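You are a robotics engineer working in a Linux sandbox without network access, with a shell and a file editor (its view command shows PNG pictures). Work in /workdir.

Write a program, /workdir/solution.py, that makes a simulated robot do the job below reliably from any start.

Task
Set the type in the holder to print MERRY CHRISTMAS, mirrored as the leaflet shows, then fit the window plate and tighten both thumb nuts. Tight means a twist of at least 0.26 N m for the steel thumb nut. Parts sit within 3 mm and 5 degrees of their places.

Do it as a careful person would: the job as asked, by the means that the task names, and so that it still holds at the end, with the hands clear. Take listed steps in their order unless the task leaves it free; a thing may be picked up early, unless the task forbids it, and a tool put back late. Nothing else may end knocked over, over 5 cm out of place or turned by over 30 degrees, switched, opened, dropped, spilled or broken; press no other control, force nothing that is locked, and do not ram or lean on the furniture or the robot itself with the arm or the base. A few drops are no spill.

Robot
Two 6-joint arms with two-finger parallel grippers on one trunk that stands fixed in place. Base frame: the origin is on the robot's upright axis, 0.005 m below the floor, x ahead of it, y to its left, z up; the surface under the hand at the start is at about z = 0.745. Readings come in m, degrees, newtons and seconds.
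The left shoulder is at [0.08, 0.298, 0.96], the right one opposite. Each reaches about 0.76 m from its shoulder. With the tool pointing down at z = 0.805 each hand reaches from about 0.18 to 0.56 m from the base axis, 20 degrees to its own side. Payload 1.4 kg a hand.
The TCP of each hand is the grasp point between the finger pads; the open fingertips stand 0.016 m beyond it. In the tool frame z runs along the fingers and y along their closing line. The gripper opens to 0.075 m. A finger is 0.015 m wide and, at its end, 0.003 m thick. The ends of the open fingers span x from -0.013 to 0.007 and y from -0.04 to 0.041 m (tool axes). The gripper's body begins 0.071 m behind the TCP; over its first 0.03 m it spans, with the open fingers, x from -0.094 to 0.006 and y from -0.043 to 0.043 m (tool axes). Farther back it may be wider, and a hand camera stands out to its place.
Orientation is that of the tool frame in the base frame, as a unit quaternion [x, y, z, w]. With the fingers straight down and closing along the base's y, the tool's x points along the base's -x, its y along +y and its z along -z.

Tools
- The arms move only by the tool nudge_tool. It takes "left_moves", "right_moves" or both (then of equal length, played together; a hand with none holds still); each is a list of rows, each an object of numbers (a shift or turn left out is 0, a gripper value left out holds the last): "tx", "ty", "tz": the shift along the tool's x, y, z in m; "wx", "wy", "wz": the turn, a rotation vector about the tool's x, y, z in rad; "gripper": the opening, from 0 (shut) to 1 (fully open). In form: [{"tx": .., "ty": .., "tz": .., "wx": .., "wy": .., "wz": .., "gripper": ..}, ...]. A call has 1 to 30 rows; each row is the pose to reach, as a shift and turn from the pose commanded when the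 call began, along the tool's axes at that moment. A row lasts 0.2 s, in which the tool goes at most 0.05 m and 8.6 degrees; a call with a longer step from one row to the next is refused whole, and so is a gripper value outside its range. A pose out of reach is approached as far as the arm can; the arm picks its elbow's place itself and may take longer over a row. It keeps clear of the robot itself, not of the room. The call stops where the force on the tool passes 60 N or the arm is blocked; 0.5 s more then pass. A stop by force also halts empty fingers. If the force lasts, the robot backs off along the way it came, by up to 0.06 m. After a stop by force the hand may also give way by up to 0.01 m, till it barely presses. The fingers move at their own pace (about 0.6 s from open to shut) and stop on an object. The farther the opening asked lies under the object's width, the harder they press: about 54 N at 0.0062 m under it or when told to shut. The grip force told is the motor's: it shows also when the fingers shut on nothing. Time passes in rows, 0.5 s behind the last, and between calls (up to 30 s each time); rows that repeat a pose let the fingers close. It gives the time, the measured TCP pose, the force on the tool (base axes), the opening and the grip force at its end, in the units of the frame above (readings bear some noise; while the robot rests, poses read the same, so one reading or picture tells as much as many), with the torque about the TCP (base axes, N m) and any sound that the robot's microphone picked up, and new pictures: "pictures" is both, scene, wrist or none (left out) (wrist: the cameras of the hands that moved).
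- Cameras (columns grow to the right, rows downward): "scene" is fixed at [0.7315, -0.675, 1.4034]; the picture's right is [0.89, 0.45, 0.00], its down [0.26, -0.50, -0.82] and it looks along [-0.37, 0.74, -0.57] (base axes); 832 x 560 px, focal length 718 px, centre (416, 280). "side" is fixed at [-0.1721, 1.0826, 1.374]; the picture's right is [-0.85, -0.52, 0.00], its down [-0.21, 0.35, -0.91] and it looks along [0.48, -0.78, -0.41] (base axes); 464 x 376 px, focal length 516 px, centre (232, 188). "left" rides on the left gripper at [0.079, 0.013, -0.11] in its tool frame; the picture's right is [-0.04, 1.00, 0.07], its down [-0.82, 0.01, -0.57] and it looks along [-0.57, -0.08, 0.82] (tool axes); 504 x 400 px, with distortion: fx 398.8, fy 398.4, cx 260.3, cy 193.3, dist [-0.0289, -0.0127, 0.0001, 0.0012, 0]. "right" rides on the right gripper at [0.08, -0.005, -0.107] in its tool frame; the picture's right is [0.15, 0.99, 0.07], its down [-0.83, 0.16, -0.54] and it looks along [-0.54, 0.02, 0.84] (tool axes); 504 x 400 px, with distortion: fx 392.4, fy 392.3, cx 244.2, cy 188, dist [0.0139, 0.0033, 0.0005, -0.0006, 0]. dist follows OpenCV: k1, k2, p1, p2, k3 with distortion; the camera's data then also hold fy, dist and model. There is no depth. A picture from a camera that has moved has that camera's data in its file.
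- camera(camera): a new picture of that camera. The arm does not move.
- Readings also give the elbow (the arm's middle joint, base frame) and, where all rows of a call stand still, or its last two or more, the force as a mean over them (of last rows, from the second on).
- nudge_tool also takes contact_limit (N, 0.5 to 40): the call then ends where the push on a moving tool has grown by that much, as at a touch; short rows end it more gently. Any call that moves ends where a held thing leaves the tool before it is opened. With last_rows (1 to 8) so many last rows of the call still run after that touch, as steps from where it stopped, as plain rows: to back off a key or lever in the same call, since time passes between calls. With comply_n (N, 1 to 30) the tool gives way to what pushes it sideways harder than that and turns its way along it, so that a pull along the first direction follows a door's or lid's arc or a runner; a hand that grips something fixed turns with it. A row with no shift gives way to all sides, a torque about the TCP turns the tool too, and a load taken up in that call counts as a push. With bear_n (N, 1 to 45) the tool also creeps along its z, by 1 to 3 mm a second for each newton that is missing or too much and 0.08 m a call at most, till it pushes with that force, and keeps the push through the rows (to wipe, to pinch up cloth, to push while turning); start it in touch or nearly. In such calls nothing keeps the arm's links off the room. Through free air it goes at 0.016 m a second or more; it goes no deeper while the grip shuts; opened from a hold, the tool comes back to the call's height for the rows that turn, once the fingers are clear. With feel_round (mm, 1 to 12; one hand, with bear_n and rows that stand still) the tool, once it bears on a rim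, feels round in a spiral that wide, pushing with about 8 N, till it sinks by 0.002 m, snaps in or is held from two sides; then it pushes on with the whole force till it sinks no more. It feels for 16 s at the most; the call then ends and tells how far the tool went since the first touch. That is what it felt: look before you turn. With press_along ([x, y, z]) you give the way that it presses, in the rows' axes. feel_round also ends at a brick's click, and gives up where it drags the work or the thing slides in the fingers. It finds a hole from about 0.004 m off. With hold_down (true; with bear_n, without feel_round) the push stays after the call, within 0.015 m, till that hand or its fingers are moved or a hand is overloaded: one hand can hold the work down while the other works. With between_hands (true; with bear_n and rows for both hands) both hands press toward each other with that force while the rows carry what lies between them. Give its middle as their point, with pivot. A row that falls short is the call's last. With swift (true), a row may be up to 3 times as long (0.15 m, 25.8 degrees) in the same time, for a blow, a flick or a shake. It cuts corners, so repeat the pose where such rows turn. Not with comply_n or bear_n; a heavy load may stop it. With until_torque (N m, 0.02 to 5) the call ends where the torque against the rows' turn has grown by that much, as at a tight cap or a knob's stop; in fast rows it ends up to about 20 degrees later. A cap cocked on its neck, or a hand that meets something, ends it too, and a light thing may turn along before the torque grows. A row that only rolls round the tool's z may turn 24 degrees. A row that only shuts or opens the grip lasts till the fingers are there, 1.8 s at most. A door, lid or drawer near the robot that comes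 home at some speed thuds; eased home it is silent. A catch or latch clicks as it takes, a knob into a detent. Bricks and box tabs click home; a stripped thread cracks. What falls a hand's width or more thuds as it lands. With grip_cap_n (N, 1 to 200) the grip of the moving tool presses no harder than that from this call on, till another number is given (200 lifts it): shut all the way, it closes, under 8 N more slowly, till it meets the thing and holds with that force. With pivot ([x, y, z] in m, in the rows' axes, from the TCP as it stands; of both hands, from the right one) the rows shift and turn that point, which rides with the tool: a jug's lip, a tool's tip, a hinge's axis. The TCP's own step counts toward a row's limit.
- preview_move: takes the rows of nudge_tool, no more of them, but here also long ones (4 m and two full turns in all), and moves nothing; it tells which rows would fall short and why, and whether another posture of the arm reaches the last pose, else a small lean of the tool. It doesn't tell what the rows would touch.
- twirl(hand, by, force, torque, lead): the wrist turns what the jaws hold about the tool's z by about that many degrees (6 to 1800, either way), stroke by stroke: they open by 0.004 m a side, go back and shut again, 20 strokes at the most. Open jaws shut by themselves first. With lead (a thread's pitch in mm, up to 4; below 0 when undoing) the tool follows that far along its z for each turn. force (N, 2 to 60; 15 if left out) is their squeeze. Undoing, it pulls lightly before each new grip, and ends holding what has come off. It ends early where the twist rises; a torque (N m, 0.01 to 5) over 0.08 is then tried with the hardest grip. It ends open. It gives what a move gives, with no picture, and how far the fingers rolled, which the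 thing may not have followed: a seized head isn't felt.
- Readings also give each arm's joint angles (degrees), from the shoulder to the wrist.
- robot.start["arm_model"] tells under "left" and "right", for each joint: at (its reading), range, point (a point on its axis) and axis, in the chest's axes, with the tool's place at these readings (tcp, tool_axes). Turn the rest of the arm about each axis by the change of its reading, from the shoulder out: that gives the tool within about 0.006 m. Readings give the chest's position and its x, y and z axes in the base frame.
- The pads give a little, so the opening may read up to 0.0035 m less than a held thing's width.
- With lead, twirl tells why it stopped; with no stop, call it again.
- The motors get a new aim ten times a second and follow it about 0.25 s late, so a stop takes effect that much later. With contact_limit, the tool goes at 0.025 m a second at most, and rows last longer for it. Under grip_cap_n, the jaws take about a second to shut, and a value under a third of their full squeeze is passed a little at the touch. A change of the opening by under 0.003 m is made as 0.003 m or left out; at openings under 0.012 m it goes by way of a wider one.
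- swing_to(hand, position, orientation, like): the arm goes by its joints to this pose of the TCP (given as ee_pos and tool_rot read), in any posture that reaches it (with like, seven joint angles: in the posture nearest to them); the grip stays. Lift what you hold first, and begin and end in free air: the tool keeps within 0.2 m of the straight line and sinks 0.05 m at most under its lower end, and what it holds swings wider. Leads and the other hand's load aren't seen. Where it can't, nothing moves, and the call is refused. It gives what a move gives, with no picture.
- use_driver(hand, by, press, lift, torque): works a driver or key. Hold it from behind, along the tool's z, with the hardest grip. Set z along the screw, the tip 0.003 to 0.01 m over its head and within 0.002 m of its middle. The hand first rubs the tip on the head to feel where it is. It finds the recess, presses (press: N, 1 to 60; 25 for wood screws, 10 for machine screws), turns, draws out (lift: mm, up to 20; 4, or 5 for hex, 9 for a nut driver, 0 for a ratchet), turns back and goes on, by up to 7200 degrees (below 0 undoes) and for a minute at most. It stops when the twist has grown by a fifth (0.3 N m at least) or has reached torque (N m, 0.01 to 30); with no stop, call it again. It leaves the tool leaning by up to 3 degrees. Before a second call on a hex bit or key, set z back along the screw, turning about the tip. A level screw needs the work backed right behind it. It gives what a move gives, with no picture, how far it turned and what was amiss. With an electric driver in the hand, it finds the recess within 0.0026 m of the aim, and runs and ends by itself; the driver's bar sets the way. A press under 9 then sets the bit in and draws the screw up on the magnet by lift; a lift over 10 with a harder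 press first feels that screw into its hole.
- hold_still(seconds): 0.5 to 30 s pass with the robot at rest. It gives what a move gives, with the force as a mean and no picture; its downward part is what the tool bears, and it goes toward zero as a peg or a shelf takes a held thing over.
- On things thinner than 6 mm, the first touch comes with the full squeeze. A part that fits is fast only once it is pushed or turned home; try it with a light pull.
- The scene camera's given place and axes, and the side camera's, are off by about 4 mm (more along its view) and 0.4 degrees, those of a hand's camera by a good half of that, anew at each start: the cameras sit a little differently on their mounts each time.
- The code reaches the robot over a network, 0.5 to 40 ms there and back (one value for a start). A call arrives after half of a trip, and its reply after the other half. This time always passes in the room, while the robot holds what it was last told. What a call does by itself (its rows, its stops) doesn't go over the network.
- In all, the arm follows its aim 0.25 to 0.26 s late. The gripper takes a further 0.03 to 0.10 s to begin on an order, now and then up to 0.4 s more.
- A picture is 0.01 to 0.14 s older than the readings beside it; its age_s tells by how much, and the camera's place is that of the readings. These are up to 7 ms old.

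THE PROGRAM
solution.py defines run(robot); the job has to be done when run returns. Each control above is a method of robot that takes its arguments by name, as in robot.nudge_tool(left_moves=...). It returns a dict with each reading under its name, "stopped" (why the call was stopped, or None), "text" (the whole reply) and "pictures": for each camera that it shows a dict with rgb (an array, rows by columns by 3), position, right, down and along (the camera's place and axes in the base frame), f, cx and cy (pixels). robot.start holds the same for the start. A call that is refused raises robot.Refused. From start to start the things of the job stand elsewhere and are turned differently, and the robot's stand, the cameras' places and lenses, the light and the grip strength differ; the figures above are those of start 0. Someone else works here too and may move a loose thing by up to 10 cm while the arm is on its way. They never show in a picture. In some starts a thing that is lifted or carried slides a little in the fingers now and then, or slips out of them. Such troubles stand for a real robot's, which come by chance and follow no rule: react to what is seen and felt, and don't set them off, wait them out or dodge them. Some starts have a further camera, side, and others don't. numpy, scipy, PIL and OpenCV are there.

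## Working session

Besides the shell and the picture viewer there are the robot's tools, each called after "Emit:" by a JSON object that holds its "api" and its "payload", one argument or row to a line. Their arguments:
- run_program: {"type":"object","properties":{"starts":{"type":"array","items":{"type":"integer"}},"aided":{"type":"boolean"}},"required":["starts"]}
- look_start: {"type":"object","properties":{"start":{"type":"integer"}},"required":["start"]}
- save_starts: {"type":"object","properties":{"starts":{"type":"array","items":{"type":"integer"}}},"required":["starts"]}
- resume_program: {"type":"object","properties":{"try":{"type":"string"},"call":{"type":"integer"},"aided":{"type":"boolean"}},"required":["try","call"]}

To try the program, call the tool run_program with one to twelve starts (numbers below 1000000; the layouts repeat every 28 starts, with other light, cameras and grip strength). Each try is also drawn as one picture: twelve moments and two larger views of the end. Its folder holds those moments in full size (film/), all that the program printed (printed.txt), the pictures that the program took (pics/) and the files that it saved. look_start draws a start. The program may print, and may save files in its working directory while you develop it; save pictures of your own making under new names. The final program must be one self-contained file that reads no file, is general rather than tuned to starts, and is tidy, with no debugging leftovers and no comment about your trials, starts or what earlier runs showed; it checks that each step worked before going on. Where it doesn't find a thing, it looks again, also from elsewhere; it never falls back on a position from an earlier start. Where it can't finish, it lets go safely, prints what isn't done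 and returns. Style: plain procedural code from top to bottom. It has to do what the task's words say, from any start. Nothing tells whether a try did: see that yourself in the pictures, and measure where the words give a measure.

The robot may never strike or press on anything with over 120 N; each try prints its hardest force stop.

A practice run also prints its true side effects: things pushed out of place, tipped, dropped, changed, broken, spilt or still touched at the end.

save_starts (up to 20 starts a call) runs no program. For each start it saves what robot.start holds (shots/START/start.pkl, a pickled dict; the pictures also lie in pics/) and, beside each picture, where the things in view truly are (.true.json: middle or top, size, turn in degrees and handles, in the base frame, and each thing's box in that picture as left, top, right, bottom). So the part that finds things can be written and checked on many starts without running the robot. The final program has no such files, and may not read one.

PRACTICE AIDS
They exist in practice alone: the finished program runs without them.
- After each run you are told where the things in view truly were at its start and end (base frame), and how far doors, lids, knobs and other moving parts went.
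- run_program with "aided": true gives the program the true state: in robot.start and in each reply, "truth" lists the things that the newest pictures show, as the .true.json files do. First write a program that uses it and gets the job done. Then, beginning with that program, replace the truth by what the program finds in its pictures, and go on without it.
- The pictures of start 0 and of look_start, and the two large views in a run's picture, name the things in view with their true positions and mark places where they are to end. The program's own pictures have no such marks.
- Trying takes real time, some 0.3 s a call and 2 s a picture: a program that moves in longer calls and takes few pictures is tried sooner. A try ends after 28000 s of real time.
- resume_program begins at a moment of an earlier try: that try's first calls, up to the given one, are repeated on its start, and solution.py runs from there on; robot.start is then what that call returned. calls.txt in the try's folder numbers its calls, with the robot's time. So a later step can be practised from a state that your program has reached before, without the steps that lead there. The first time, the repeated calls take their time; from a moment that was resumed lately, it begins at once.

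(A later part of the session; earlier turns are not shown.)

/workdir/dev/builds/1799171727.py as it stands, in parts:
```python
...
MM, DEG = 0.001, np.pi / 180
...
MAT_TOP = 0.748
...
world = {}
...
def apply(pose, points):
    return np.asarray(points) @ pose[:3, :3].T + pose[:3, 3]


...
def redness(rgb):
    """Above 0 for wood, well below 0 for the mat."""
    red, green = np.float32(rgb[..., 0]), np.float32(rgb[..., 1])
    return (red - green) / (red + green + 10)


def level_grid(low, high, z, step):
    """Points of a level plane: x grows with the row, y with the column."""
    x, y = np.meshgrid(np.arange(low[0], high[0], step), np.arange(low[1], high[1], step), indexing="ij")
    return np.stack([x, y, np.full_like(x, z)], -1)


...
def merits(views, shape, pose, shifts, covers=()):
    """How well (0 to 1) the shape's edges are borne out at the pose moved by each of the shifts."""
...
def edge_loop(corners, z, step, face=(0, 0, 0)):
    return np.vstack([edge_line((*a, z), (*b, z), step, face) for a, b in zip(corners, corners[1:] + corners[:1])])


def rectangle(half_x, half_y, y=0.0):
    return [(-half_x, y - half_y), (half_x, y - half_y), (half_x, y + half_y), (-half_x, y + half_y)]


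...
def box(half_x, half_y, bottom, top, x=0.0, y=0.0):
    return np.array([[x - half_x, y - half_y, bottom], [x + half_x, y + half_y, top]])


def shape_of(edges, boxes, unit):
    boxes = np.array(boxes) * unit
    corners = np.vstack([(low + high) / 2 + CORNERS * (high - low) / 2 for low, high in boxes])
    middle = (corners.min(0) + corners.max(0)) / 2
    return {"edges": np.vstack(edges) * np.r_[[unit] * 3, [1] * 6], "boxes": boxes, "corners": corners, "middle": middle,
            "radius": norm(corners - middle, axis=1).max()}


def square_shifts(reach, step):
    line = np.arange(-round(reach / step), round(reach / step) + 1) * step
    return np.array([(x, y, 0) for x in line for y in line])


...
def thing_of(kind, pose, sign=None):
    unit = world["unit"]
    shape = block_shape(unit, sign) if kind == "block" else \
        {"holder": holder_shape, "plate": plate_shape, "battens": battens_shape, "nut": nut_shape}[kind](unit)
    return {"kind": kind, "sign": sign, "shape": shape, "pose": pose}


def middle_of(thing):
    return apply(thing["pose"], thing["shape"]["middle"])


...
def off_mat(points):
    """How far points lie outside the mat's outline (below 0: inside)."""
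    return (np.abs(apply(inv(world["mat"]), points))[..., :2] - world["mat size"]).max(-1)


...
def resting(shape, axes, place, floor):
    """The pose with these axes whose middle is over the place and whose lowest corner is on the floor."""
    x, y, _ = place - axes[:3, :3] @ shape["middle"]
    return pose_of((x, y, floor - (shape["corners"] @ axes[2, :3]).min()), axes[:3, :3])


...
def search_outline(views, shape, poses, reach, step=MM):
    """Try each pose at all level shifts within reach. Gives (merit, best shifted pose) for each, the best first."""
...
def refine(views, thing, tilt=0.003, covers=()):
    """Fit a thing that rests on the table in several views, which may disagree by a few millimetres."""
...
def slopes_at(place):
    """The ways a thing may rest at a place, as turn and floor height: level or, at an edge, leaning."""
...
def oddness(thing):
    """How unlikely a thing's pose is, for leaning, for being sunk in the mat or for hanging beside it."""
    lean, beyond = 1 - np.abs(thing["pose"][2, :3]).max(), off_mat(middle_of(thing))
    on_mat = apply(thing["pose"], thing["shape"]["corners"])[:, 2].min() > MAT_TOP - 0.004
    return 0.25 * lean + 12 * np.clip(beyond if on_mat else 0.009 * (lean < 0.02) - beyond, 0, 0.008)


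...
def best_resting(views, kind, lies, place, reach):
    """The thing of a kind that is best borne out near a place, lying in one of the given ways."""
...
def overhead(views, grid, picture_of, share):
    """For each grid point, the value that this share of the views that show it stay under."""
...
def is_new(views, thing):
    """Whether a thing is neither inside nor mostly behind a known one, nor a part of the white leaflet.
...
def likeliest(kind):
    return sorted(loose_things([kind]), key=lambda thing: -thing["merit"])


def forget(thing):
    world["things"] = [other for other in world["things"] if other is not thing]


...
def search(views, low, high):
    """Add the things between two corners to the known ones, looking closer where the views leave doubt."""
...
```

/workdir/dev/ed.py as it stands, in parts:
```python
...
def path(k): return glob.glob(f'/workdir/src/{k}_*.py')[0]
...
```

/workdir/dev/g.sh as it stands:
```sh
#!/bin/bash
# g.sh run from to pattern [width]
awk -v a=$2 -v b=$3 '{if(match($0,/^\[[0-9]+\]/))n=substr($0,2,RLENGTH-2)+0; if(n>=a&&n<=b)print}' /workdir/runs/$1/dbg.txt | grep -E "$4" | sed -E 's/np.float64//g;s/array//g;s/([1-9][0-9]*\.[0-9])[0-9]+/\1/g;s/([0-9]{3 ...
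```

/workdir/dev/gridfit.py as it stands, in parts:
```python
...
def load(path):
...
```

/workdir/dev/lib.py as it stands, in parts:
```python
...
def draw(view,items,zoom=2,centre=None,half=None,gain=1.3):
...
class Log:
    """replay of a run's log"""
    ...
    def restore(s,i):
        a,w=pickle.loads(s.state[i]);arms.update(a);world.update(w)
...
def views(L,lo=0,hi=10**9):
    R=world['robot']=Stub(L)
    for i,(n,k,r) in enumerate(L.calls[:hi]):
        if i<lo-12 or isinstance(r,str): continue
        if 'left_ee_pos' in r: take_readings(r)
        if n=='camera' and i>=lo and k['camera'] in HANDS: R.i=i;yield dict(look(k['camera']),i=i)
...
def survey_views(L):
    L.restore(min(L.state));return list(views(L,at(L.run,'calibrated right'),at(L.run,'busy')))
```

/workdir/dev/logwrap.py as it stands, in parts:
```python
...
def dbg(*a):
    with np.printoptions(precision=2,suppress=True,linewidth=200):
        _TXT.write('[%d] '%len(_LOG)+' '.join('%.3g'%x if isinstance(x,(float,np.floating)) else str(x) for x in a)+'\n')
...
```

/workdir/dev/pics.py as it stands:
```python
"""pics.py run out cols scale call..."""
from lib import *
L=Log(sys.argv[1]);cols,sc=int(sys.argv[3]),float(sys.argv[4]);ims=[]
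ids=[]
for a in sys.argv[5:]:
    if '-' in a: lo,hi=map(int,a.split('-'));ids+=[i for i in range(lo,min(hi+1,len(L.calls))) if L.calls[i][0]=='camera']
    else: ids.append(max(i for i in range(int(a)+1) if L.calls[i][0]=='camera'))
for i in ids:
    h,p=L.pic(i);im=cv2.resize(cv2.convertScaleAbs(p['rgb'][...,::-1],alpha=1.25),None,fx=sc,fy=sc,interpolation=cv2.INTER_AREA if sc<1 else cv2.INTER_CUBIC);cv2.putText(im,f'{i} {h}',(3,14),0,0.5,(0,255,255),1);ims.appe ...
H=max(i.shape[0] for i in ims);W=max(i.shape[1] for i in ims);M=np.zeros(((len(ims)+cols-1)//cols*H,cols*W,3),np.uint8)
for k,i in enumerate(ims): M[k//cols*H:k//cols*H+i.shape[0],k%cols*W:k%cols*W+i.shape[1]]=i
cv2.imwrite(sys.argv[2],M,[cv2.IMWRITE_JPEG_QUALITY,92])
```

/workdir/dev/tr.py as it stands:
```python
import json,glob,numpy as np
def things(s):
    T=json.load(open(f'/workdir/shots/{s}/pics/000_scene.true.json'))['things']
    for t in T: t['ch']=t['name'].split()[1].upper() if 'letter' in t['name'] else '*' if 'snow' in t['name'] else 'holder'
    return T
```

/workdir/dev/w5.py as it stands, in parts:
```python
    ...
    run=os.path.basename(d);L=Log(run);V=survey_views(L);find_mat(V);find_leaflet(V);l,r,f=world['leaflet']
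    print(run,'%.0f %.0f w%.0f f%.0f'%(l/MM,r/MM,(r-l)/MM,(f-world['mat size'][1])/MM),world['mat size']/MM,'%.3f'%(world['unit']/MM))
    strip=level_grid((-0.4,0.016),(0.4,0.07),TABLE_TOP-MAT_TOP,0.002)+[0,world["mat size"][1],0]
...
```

View /tmp/a.png

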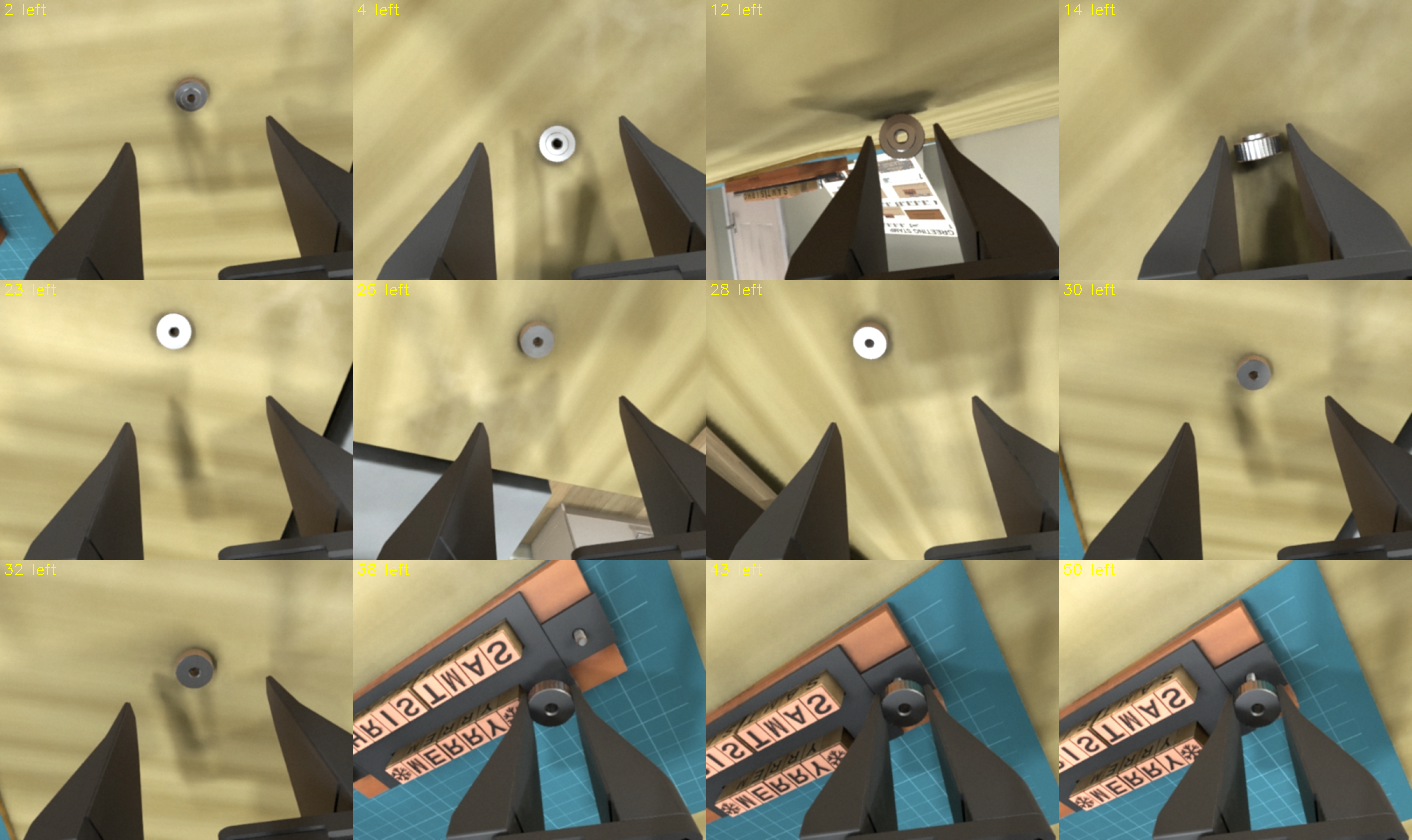

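Emit:
{"api": "resume_program", "payload": {
  "try": "052_start168",
  "call": 1014,
  "aided": true
}}

```text
start 168: the program ran to its end; ended at 3366 s after 714 calls; force stops 0; side effects: none; picture: runs/054_start168/film.png
truly, at the start (base frame, m): wooden type holder middle [0.527, 0.102, 0.771], turned -88.0 degrees; snowflake type block middle [0.42, -0.08, 0.759], turned -87.0 degrees; letter m type block middle [0.528, 0.399, 0.767], turned -105.0 degrees; letter e type block middle [0.694, 0.362, 0.763], turned -105.0 degrees; letter r type block middle [0.441, 0.468, 0.763], turned -26.0 degrees; letter r type block middle [0.518, -0.101, 0.767], turned 28.0 degrees; letter y type block middle [0.417, 0.232, 0.767], turned 169.0 degrees; snowflake type block middle [0.449, 0.024, 0.767], turned -116.0 degrees; letter c type block middle [0.59, -0.167, 0.767], turned -131.0 degrees; letter h type block middle [0.491, -0.065, 0.767], turned -107.0 degrees; letter r type block middle [0.427, 0.077, 0.767], turned 3.0 degrees; letter i type block middle [0.362, 0.049, 0.759], turned 135.0 degrees; letter s type block middle [0.321, 0.115, 0.759], turned 134.0 degrees; letter t type block middle [0.383, -0.128, 0.759], turned -110.0 degrees; letter m type block middle [0.357, 0.361, 0.759], turned -171.0 degrees; letter a type block middle [0.678, -0.041, 0.767], turned 6.0 degrees
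truly, at the end (base frame, m): wooden type holder middle [0.357, -0.002, 0.763], turned -86.0 degrees; snowflake type block middle [0.38, -0.052, 0.771], turned 94.0 degrees; letter m type block middle [0.379, -0.035, 0.771], turned -86.0 degrees; letter e type block middle [0.378, -0.019, 0.771], turned -86.0 degrees; letter r type block middle [0.376, 0.017, 0.771], turned -86.0 degrees; letter r type block middle [0.377, 0.0, 0.771], turned -86.0 degrees; letter y type block middle [0.375, 0.033, 0.771], turned -86.0 degrees; snowflake type block middle [0.374, 0.05, 0.771], turned -86.0 degrees; letter c type block middle [0.341, -0.071, 0.771], turned -86.0 degrees; letter h type block middle [0.34, -0.055, 0.771], turned -86.0 degrees; letter r type block middle [0.339, -0.039, 0.771], turned -86.0 degrees; letter i type block middle [0.338, -0.022, 0.771], turned 94.0 degrees; letter s type block middle [0.337, -0.005, 0.771], turned -86.0 degrees; letter t type block middle [0.335, 0.014, 0.771], turned -86.0 degrees; letter m type block middle [0.335, 0.031, 0.771], turned -86.0 degrees; letter a type block middle [0.333, 0.047, 0.771], turned -86.0 degrees
ear_hands()
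    ~~~~~~~~~~^^
  File "solution.py", line 2538, in place_nuts
    find_all_again()
    ~~~~~~~~~~~~~~^^
  File "solution.py", line 1413, in find_all_again
    raise Unfinished("not every part could be found and reached")
<run_path>.Unfinished: not every part could be found and reached

real 869 cpu 23 MB 300
```

```bash
cd /workdir/dev; sh g.sh 054_start168 0 800 "MARK|RAKE|TAKE|inspected.*nut|FIND|centre|gripped|confirm" 150; python pics.py 054_start168 /tmp/a.png 4 0.7 0-45
```

```text
[1] RAKE nut [756 -84.2 745] [15.7 81.1 -42.8 -106 -6.2 -71.3]
[3] confirm nut 0.46 [0.33 -0.31 0.73 -0.01 0.02 0.]
[13] inspected [756 -84.5 760] ('nut', None, (0.67), ([737, -113, 752]), (3.5))
[13] TAKE nut None [737 -113 752] right 2.3 to [440 -400 740] lean 52
[15] confirm nut 0.51 [0.88 -4.8 -2.4 0.03 -0.04 -0.]
[23] centre 0.31 4.7
[25] gripped 0 25
[34] inspected [738 -118 760] ('nut', None, (0.67), ([745, -108, 746]), (0.57))
[34] MARK shunted
[34] RAKE nut [745 -108 746] [19.6 81.0 -46.0 -93.7 -1.8 95.0]
[37] confirm nut 0.51 [-0.06 1.1 0.72 -0.01 0.01 -0.]
[70] FIND ALL AGAIN
[243] FIND ALL AGAIN
[382] FIND ALL AGAIN
[562] FIND ALL AGAIN
[714] FIND ALL AGAIN
```

View /tmp/a.png

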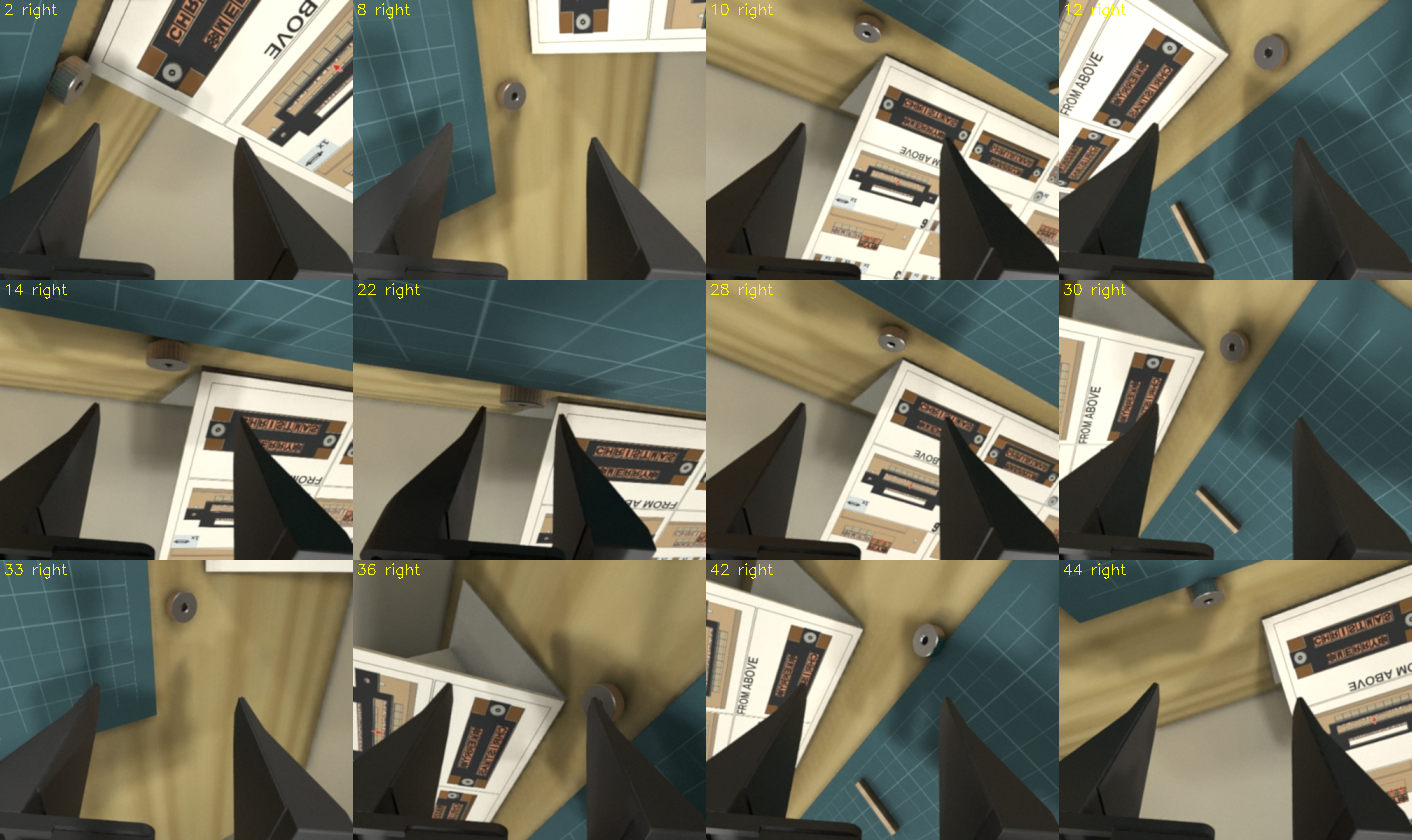

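```bash
cd /workdir/dev; sh g.sh 054_start168 38 250 "." 150 | head -50; cat > x8.py <<'E'
from lib import *
L=Log('054_start168');L.restore(34)
forget(max(likeliest('nut'),key=distance_out))
print(world['mat'],world['mat size'],world['leaflet'],world['back'])
ims=[]
for lo,hi,place in ((5,14,(0.756,-0.0845,0.76)),(26,35,(0.738,-0.118,0.76)),(40,49,(0.745,-0.108,0.76))):
    V=list(views(L,lo,hi))[:3];place=np.array(place);print([v['i'] for v in V],off_mat(place),len(slopes_at(place)))
    shape, slopes = thing_of('nut', None)["shape"], slopes_at(place)
    poses = [resting(shape, slope , place, floor) for slope, floor in slopes]
    for m,pose in search_outline(V, shape, poses, 0.028):
        n=refine(V,thing_of('nut',pose),0.1)
        hole = dict(n["shape"], edges=n["shape"]["edges"][n["shape"]["edges"][:, 8] > 0])
        print(round(m,2),round(n['merit'],2),middle_of(n)/MM,round(np.arccos(n['pose'][2,2])/DEG),round(oddness(n),3),round(off_mat(middle_of(n))/MM),is_new(V,n),np.array([merits([view], hole, n["pose"], square_shifts(0.004, 0.0005)).max() for view in V]))
    n=best_resting(V,'nut',[np.eye(4)],place,0.028)
    edge=shape_of([edge_loop(rectangle(*world['mat size']),0,0.003)],[box(.001,.001,-.01,-.009)],1)
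    ims.append(np.hstack([draw(v,[(n['shape'],n['pose']),(edge,world['mat'])],3,middle_of(n),60) for v in V]))
cv2.imwrite('/tmp/a.png',np.vstack(ims))
E
python x8.py
```

```text
[41] again
[47] nut 0.50
[47] inspected [745 -107 760] None
[57] busy [0.33 0.08]
[63] nut 0.31
[63] inspected [695 -121 760] None
[70] nut 0.19
[70] inspected [691 -213 760] None
[70] FIND ALL AGAIN
[145] busy [0.37 0.17 0.14 0.14 0.12 0.1 0.1 0.08 0.08 0.08 0.08 0.07 0.07 0.07]
[153] nut 0.35
[153] inspected [696 -116 760] None
[161] nut 0.23
[161] inspected [596 40. 760] None
[169] nut 0.19
[169] inspected [688 -208 760] None
[176] nut 0.15
[176] inspected [404 -224 760] None
[183] nut 0.22
[183] inspected [320 -108 760] None
[191] nut 0.23
[191] inspected [660 40. 760] None
[197] nut 0.16
[197] inspected [420 360 760] None
[203] nut 0.17
[203] inspected [364 452 760] None
[210] nut 0.22
[210] inspected [304 128 760] None
[218] nut 0.12
[218] inspected [200 -588 760] None
[224] nut 0.16
[224] inspected [256 -552 760] None
[230] nut 0.16
[230] inspected [232 -548 760] None
[237] nut 0.17
[237] inspected [160 -416 760] None
[243] nut 0.14
[243] inspected [180 -244 760] None
[243] FIND ALL AGAIN
[[ 0.14  0.99  0.    0.56]
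 [-0.99  0.14  0.    0.13]
 [ 0.    0.    1.    0.75]
 [ 0.    0.    0.    1.  ]] [0.35 0.15] (np.float64(-0.17599999999999977), np.float64(0.2360000000000006), np.float64(0.17171081542968752)) 0.7129708536187627
[8, 10, 12] 0.012330968265745368 4
0.58 0.72 [ 742.71 -113.16  746.47] 1 0.096 -5 True [0.79 0.76 0.76]
0.43 0.52 [751.61 -64.26 750.79] 46 0.073 11 False [0.   0.   0.49]
0.34 0.35 [745.24 -62.72 751.1 ] 29 0.03 5 False [0.47 0.   0.12]
0.29 0.49 [ 737.03 -113.3   752.84] 6 0.001 -11 True [0.79 0.75 0.71]
[28, 30, 33] -0.010282086056470019 4
0.61 0.67 [ 745.44 -108.44  746.76] 0 0.096 -2 True [0.69 0.66 0.64]
0.38 0.43 [ 743.74 -107.58  750.12] 20 0.052 -3 True [0.31 0.73 0.71]
0.31 0.5 [ 742.1  -109.26  754.26] 3 0.0 -5 True [0.36 0.72 0.67]
0.27 0.24 [ 744.33 -110.86  753.91] 36 0.085 -3 False [0.   0.59 0.27]
[42, 44, 46] -0.0019218321787067283 4
0.26 0.44 [ 713.01 -122.91  745.73] 10 0.1 -36 False [0.57 0.58 0.67]
0.24 0.47 [754.12 -73.63 749.75] 50 0.058 12 False [0. 0. 0.]
0.23 0.32 [747.96 -75.09 750.59] 25 0.024 6 False [0.48 0.   0.03]
0.14 0.13 [768.61 -84.29 754.72] 7 0.098 25 False [0.14 0.13 0.11]
```

View /tmp/a.png

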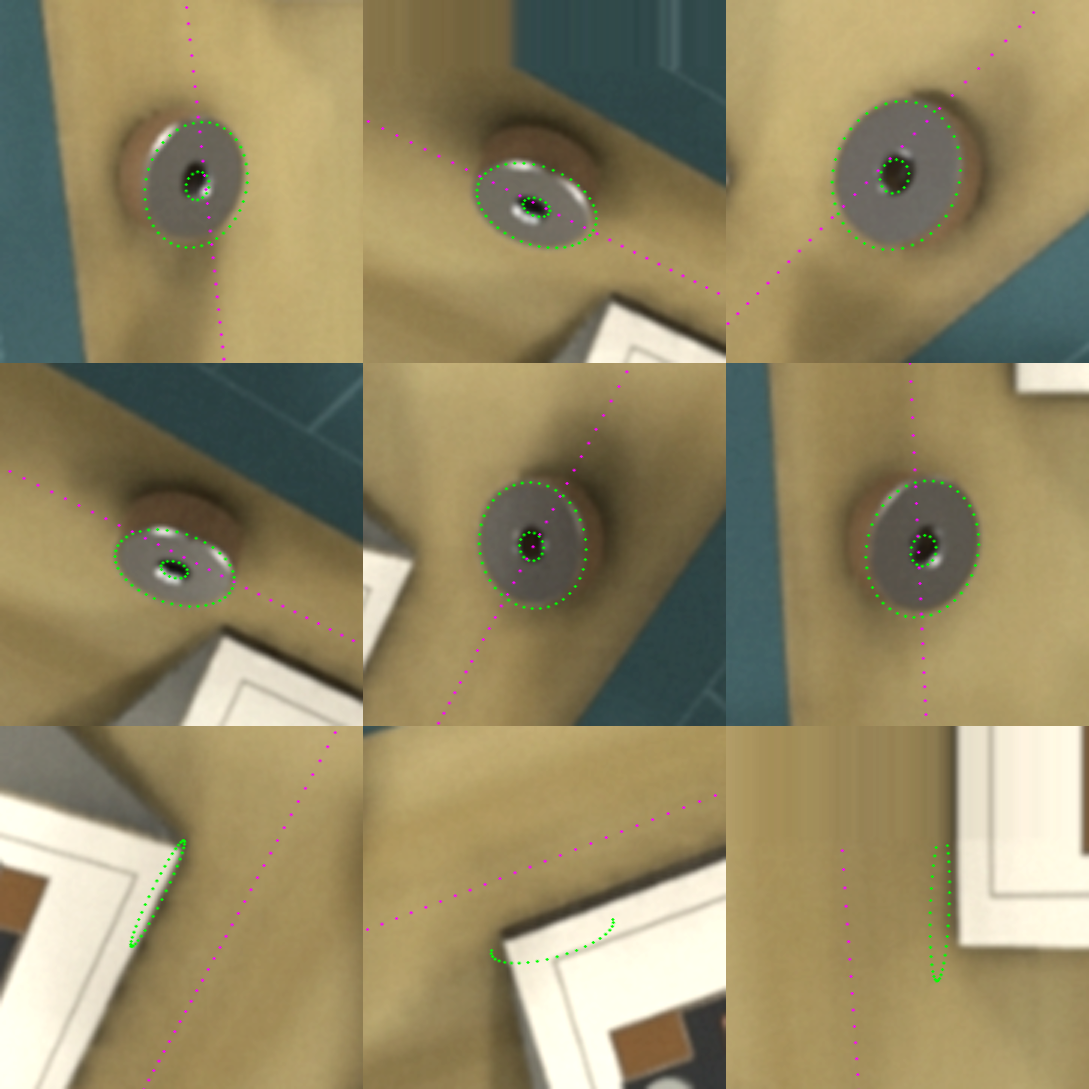

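```bash
cd /workdir/dev; cat > x9.py <<'E'
from lib import *
ims=[];D={}
for run in [f'052_start{s}' for s in range(159,169)]+[f'050_start{s}' for s in range(139,149)]+[os.path.basename(p) for p in sorted(glob.glob('/workdir/runs/04[78]_*'))]:
    L=Log(run);V=survey_views(L)
    grid = level_grid((0.2, -0.65), (0.9, 0.65), MAT_TOP, 0.003)
    tint = overhead(V, grid, lambda view: redness(view["rgb"]), 0.5)
    rgb=np.dstack([overhead(V, grid, lambda view: view["rgb"][...,k], 0.5) for k in (2,1,0)])
    D[run]=(tint,rgb,world['mat'],world['mat size'],world['unit'])
pickle.dump(D,open('/tmp/mats.pkl','wb'))
E
time python x9.py; cat > x10.py <<'E'
from lib import *
D=pickle.load(open('/tmp/mats.pkl','rb'));ims=[]
grid = level_grid((0.2, -0.65), (0.9, 0.65), MAT_TOP, 0.003)
for run,(tint,rgb,mat,size,u) in list(D.items())[:20]:
    green, other = np.nanpercentile(tint, (10, 70));m=tint < 0.6 * green + 0.4 * other
    im=np.uint8(np.nan_to_num(rgb)).copy();im[m]=im[m]//2+np.uint8([120,40,0])
    c=apply(mat,np.array([(x,y,0) for x,y in rectangle(*size)]))
    cv2.polylines(im,[np.int32(((c[:,:2]-(0.2,-0.65))/0.003)[:,::-1].round())],True,(255,0,255),1)
    cv2.putText(im,run[9:]+' %.0f %.0f'%tuple(size/MM),(3,12),0,0.45,(255,255,255));ims.append(im[:,40:-40])
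cv2.imwrite('/tmp/a.png',np.vstack([np.hstack(ims[i:i+4]) for i in range(0,20,4)]))
E
python x10.py
```

```text
real	1m15.349s
user	1m11.112s
sys	0m4.955s
```

View /tmp/a.png

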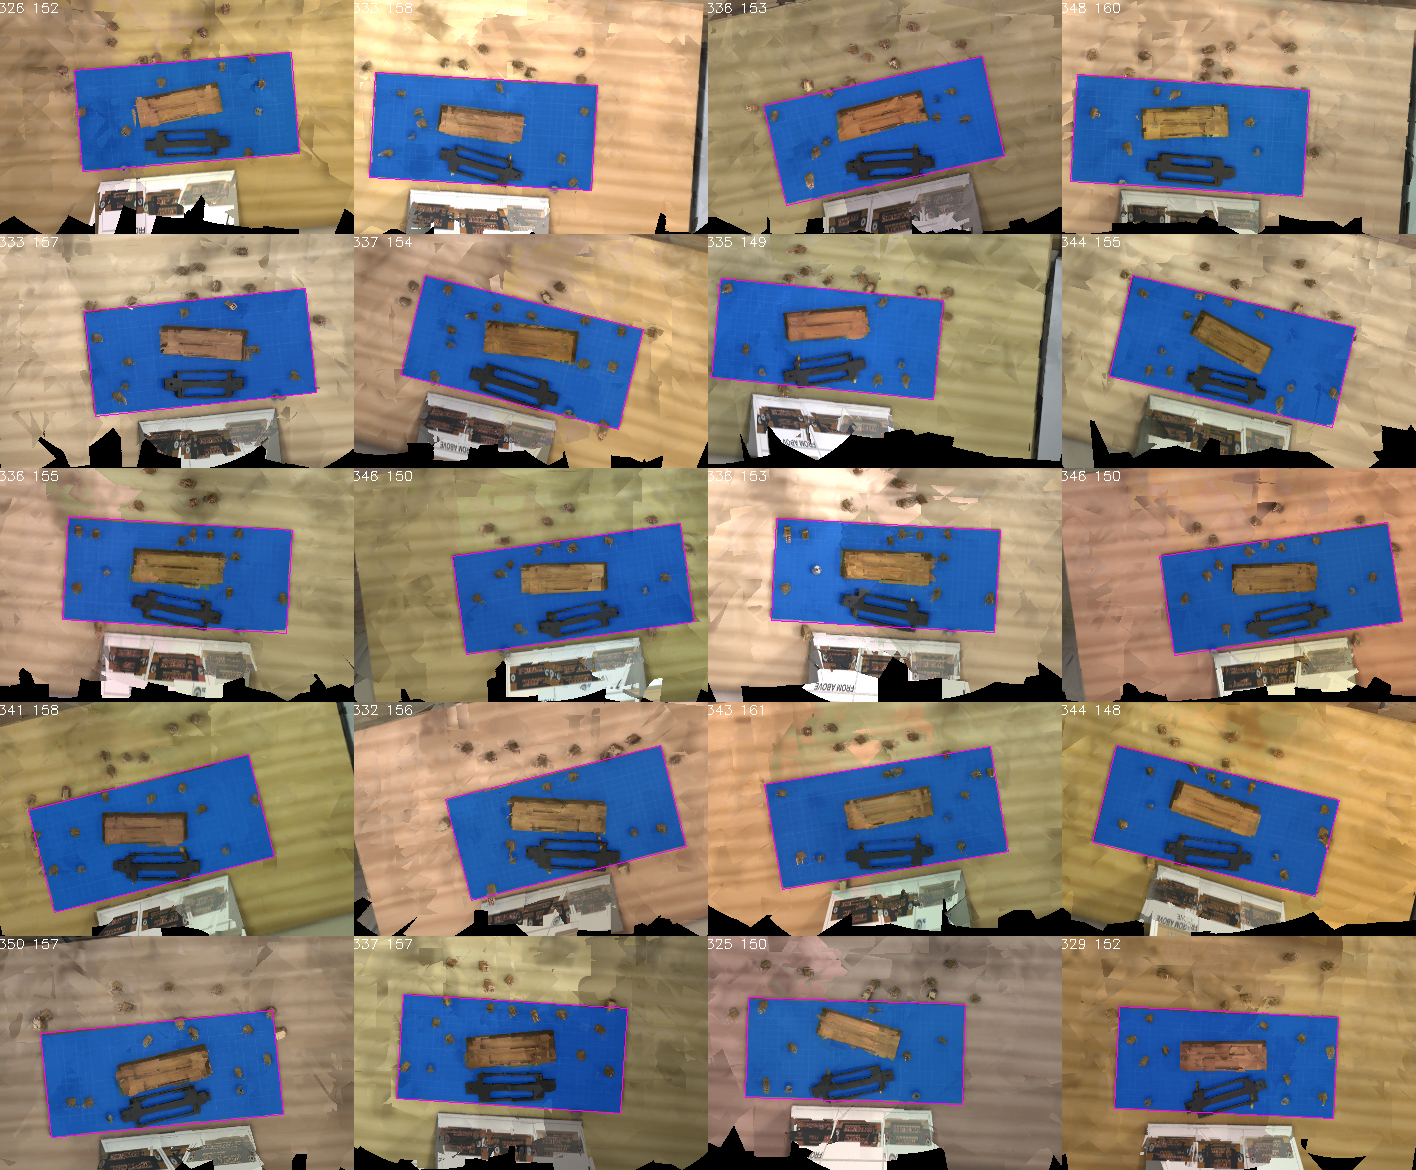

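```bash
cd /workdir/dev; cat > x11.py <<'E'
from lib import *
ims=[]
def add(run,st,ranges):
    L=Log(run);L.restore(st)
    edge=shape_of([edge_loop(rectangle(*world['mat size']),0,0.003)],[box(.001,.001,-.01,-.009)],1)
    for lo,hi in ranges:
        for v in views(L,lo,hi):
            im=draw(v,[(edge,world['mat'])]*2,0.7);cv2.putText(im,run[:3]+' %d'%v['i'],(3,14),0,0.5,(0,255,255));ims.append(im)
add('052_start168',1014,[(996,1014)])
add('054_start168',34,[(0,9),(26,34),(35,47)])
add('052_start168',1014,[(1355,1390)])
ims=ims[:20]
while len(ims)%4: ims.append(ims[0]*0)
cv2.imwrite('/tmp/a.png',np.vstack([np.hstack(ims[i:i+4]) for i in range(0,len(ims),4)]))
E
python x11.py
```

```text
(no output)
```

View /tmp/a.png

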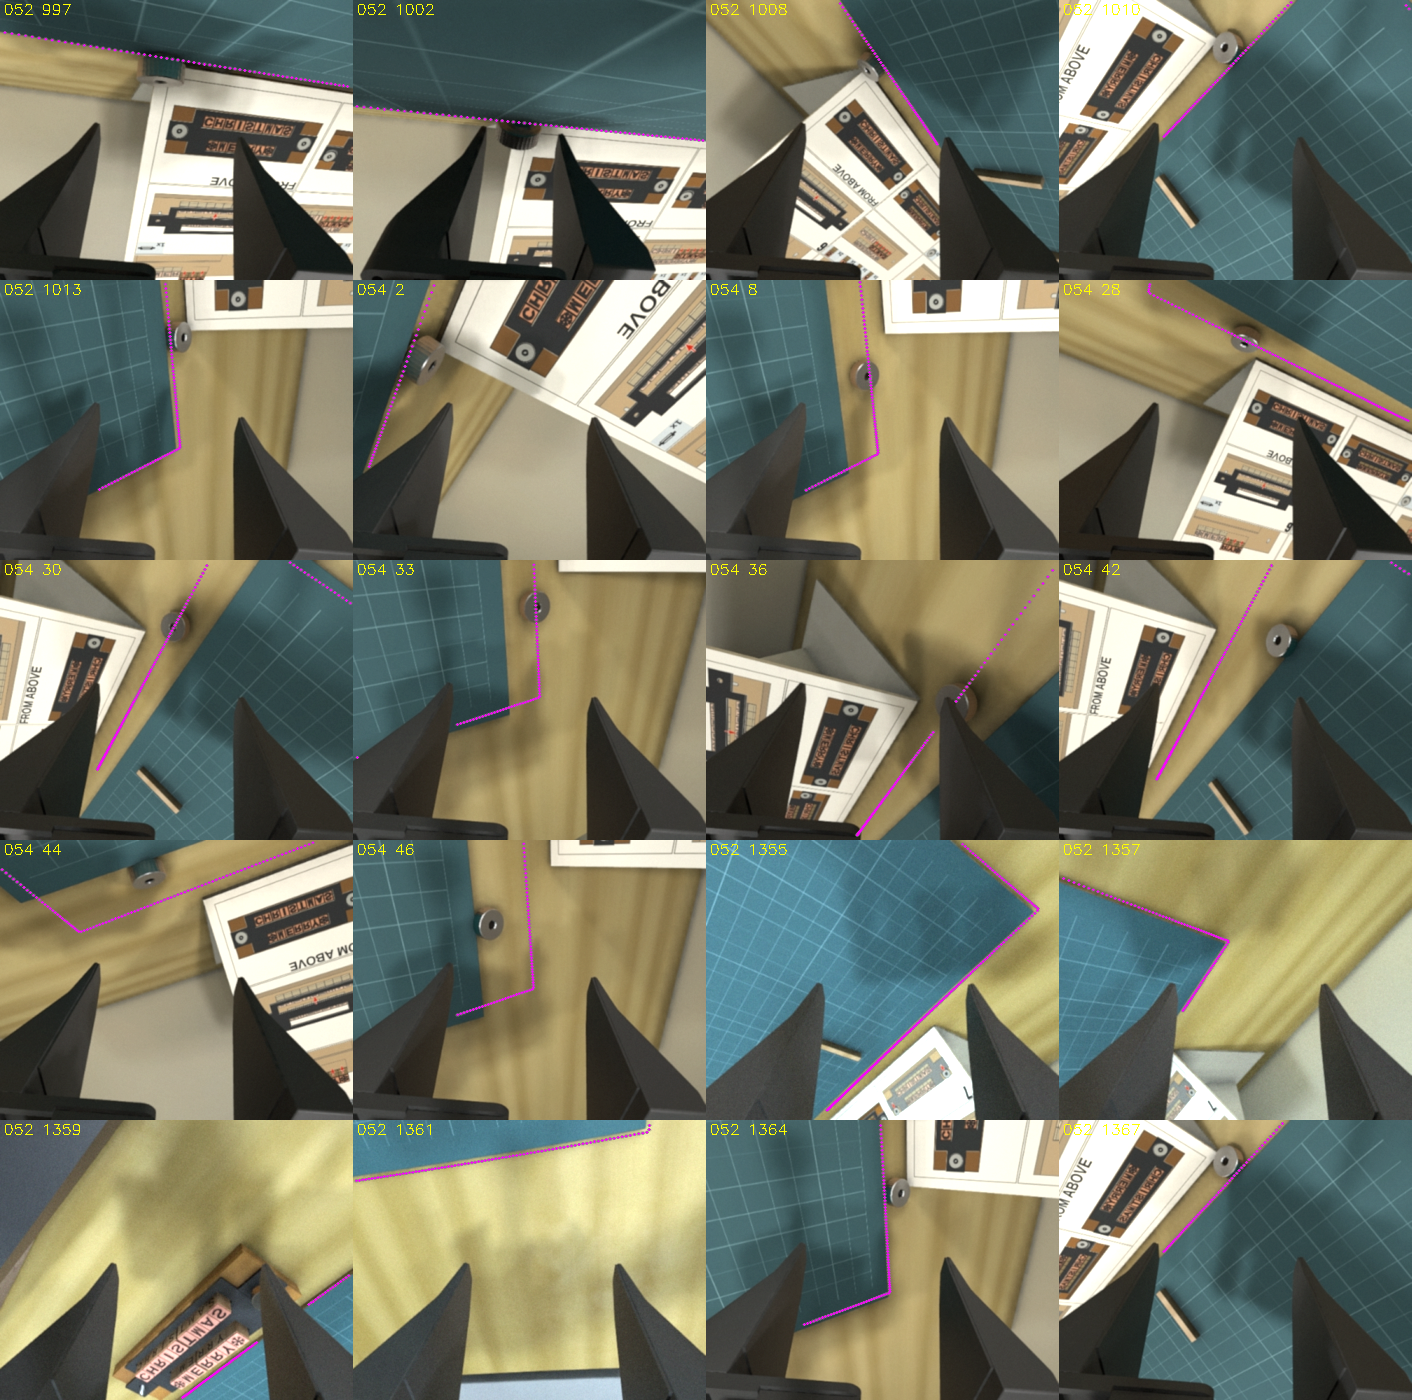

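```bash
cd /workdir/dev; grep -n '"leaflet"\|"mat"\]\|"back"\]' ../src/*.py | cut -c1-170; python - <<'E'
import glob,re,collections
C=collections.Counter()
for f in sorted(glob.glob('/workdir/runs/0[45]*/dbg.txt')):
    if f.split('/')[-2]<'045': continue
    n=None;o=[]
    for l in open(f):
        if 'TAKE nut' in l: n=0;h=re.search('left|right',l).group(0)[0]
        elif 'sinks' in l and n is not None: n+=1
        elif 'MARK nut' in l and n is not None: C[n-1]+=1;o.append(h+str(n-1));n=None
    if any(int(x[1:])>3 for x in o): print(f.split('/')[-2],o)
print(sorted(C.items()))
E
```

```text
../src/c_motion.py:218:    lift = np.maximum(TRAVEL_HEIGHT - points[..., 2], 1.3 * (0.015 - leaflet_room(points)) if "leaflet" in world else 0)
../src/e_shapes.py:133:    return (np.abs(apply(inv(world["mat"]), points))[..., :2] - world["mat size"]).max(-1)
../src/g_recognise.py:213:    world["mat"], world["mat size"] = largest_oblong(mat_coloured(views, grid), grid)
../src/g_recognise.py:219:    points = apply(world["mat"], strip)
../src/g_recognise.py:227:    world["leaflet"] = (strip[left, 0, 0], strip[right - 1, 0, 0], strip[0, foot, 1])
../src/g_recognise.py:252:    along, across, _ = np.moveaxis(apply(inv(world["mat"]), points), -1, 0)
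../src/g_recognise.py:254:    left, right, foot = world["leaflet"]
../src/h_survey.py:16:                if pose[0, 3] < world["back"] - 0.13:
../src/h_survey.py:140:    search(views_of_area((0.18, -0.56), (world["back"] + 0.03, 0.561)), (0.16, -0.6), (0.85, 0.6))
../src/h_survey.py:145:    world["back"] = world["holder"]["pose"][0, 3] + 0.19
../src/h_survey.py:147:    views = views_of_area((0.18, -0.52), (world["back"] + 0.03, 0.521))
../src/i_plan.py:5:    along, across, up = np.moveaxis(apply(inv(world["mat"]), points), -1, 0)
../src/i_plan.py:6:    left, right, foot = world["leaflet"]
../src/i_plan.py:142:    across = apply(inv(world["mat"]), grid)[:, 1]
../src/k_arrange.py:105:    mat, edge = world["mat"], -world["mat size"][1]
../src/m_plate.py:46:    poses = (shift(*spots.T)[:, None] @ spin(2, heading(world["mat"]) + np.arange(0, 360, 15) * DEG)).reshape(-1, 4, 4)
045_start94 ['l5', 'r4']
045_start98 ['r11', 'l1']
047_start84 ['l8']
047_start85 ['r6', 'l2']
047_start90 ['r11']
047_start93 ['r4', 'l1']
050_start142 ['l8', 'r1']
050_start144 ['r4', 'l1']
050_start145 ['r9', 'l1']
052_start165 ['r6', 'l5']
053_start165 ['l6']
[(-1, 1), (1, 44), (2, 13), (3, 5), (4, 3), (5, 2), (6, 3), (8, 2), (9, 1), (11, 2)]
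```

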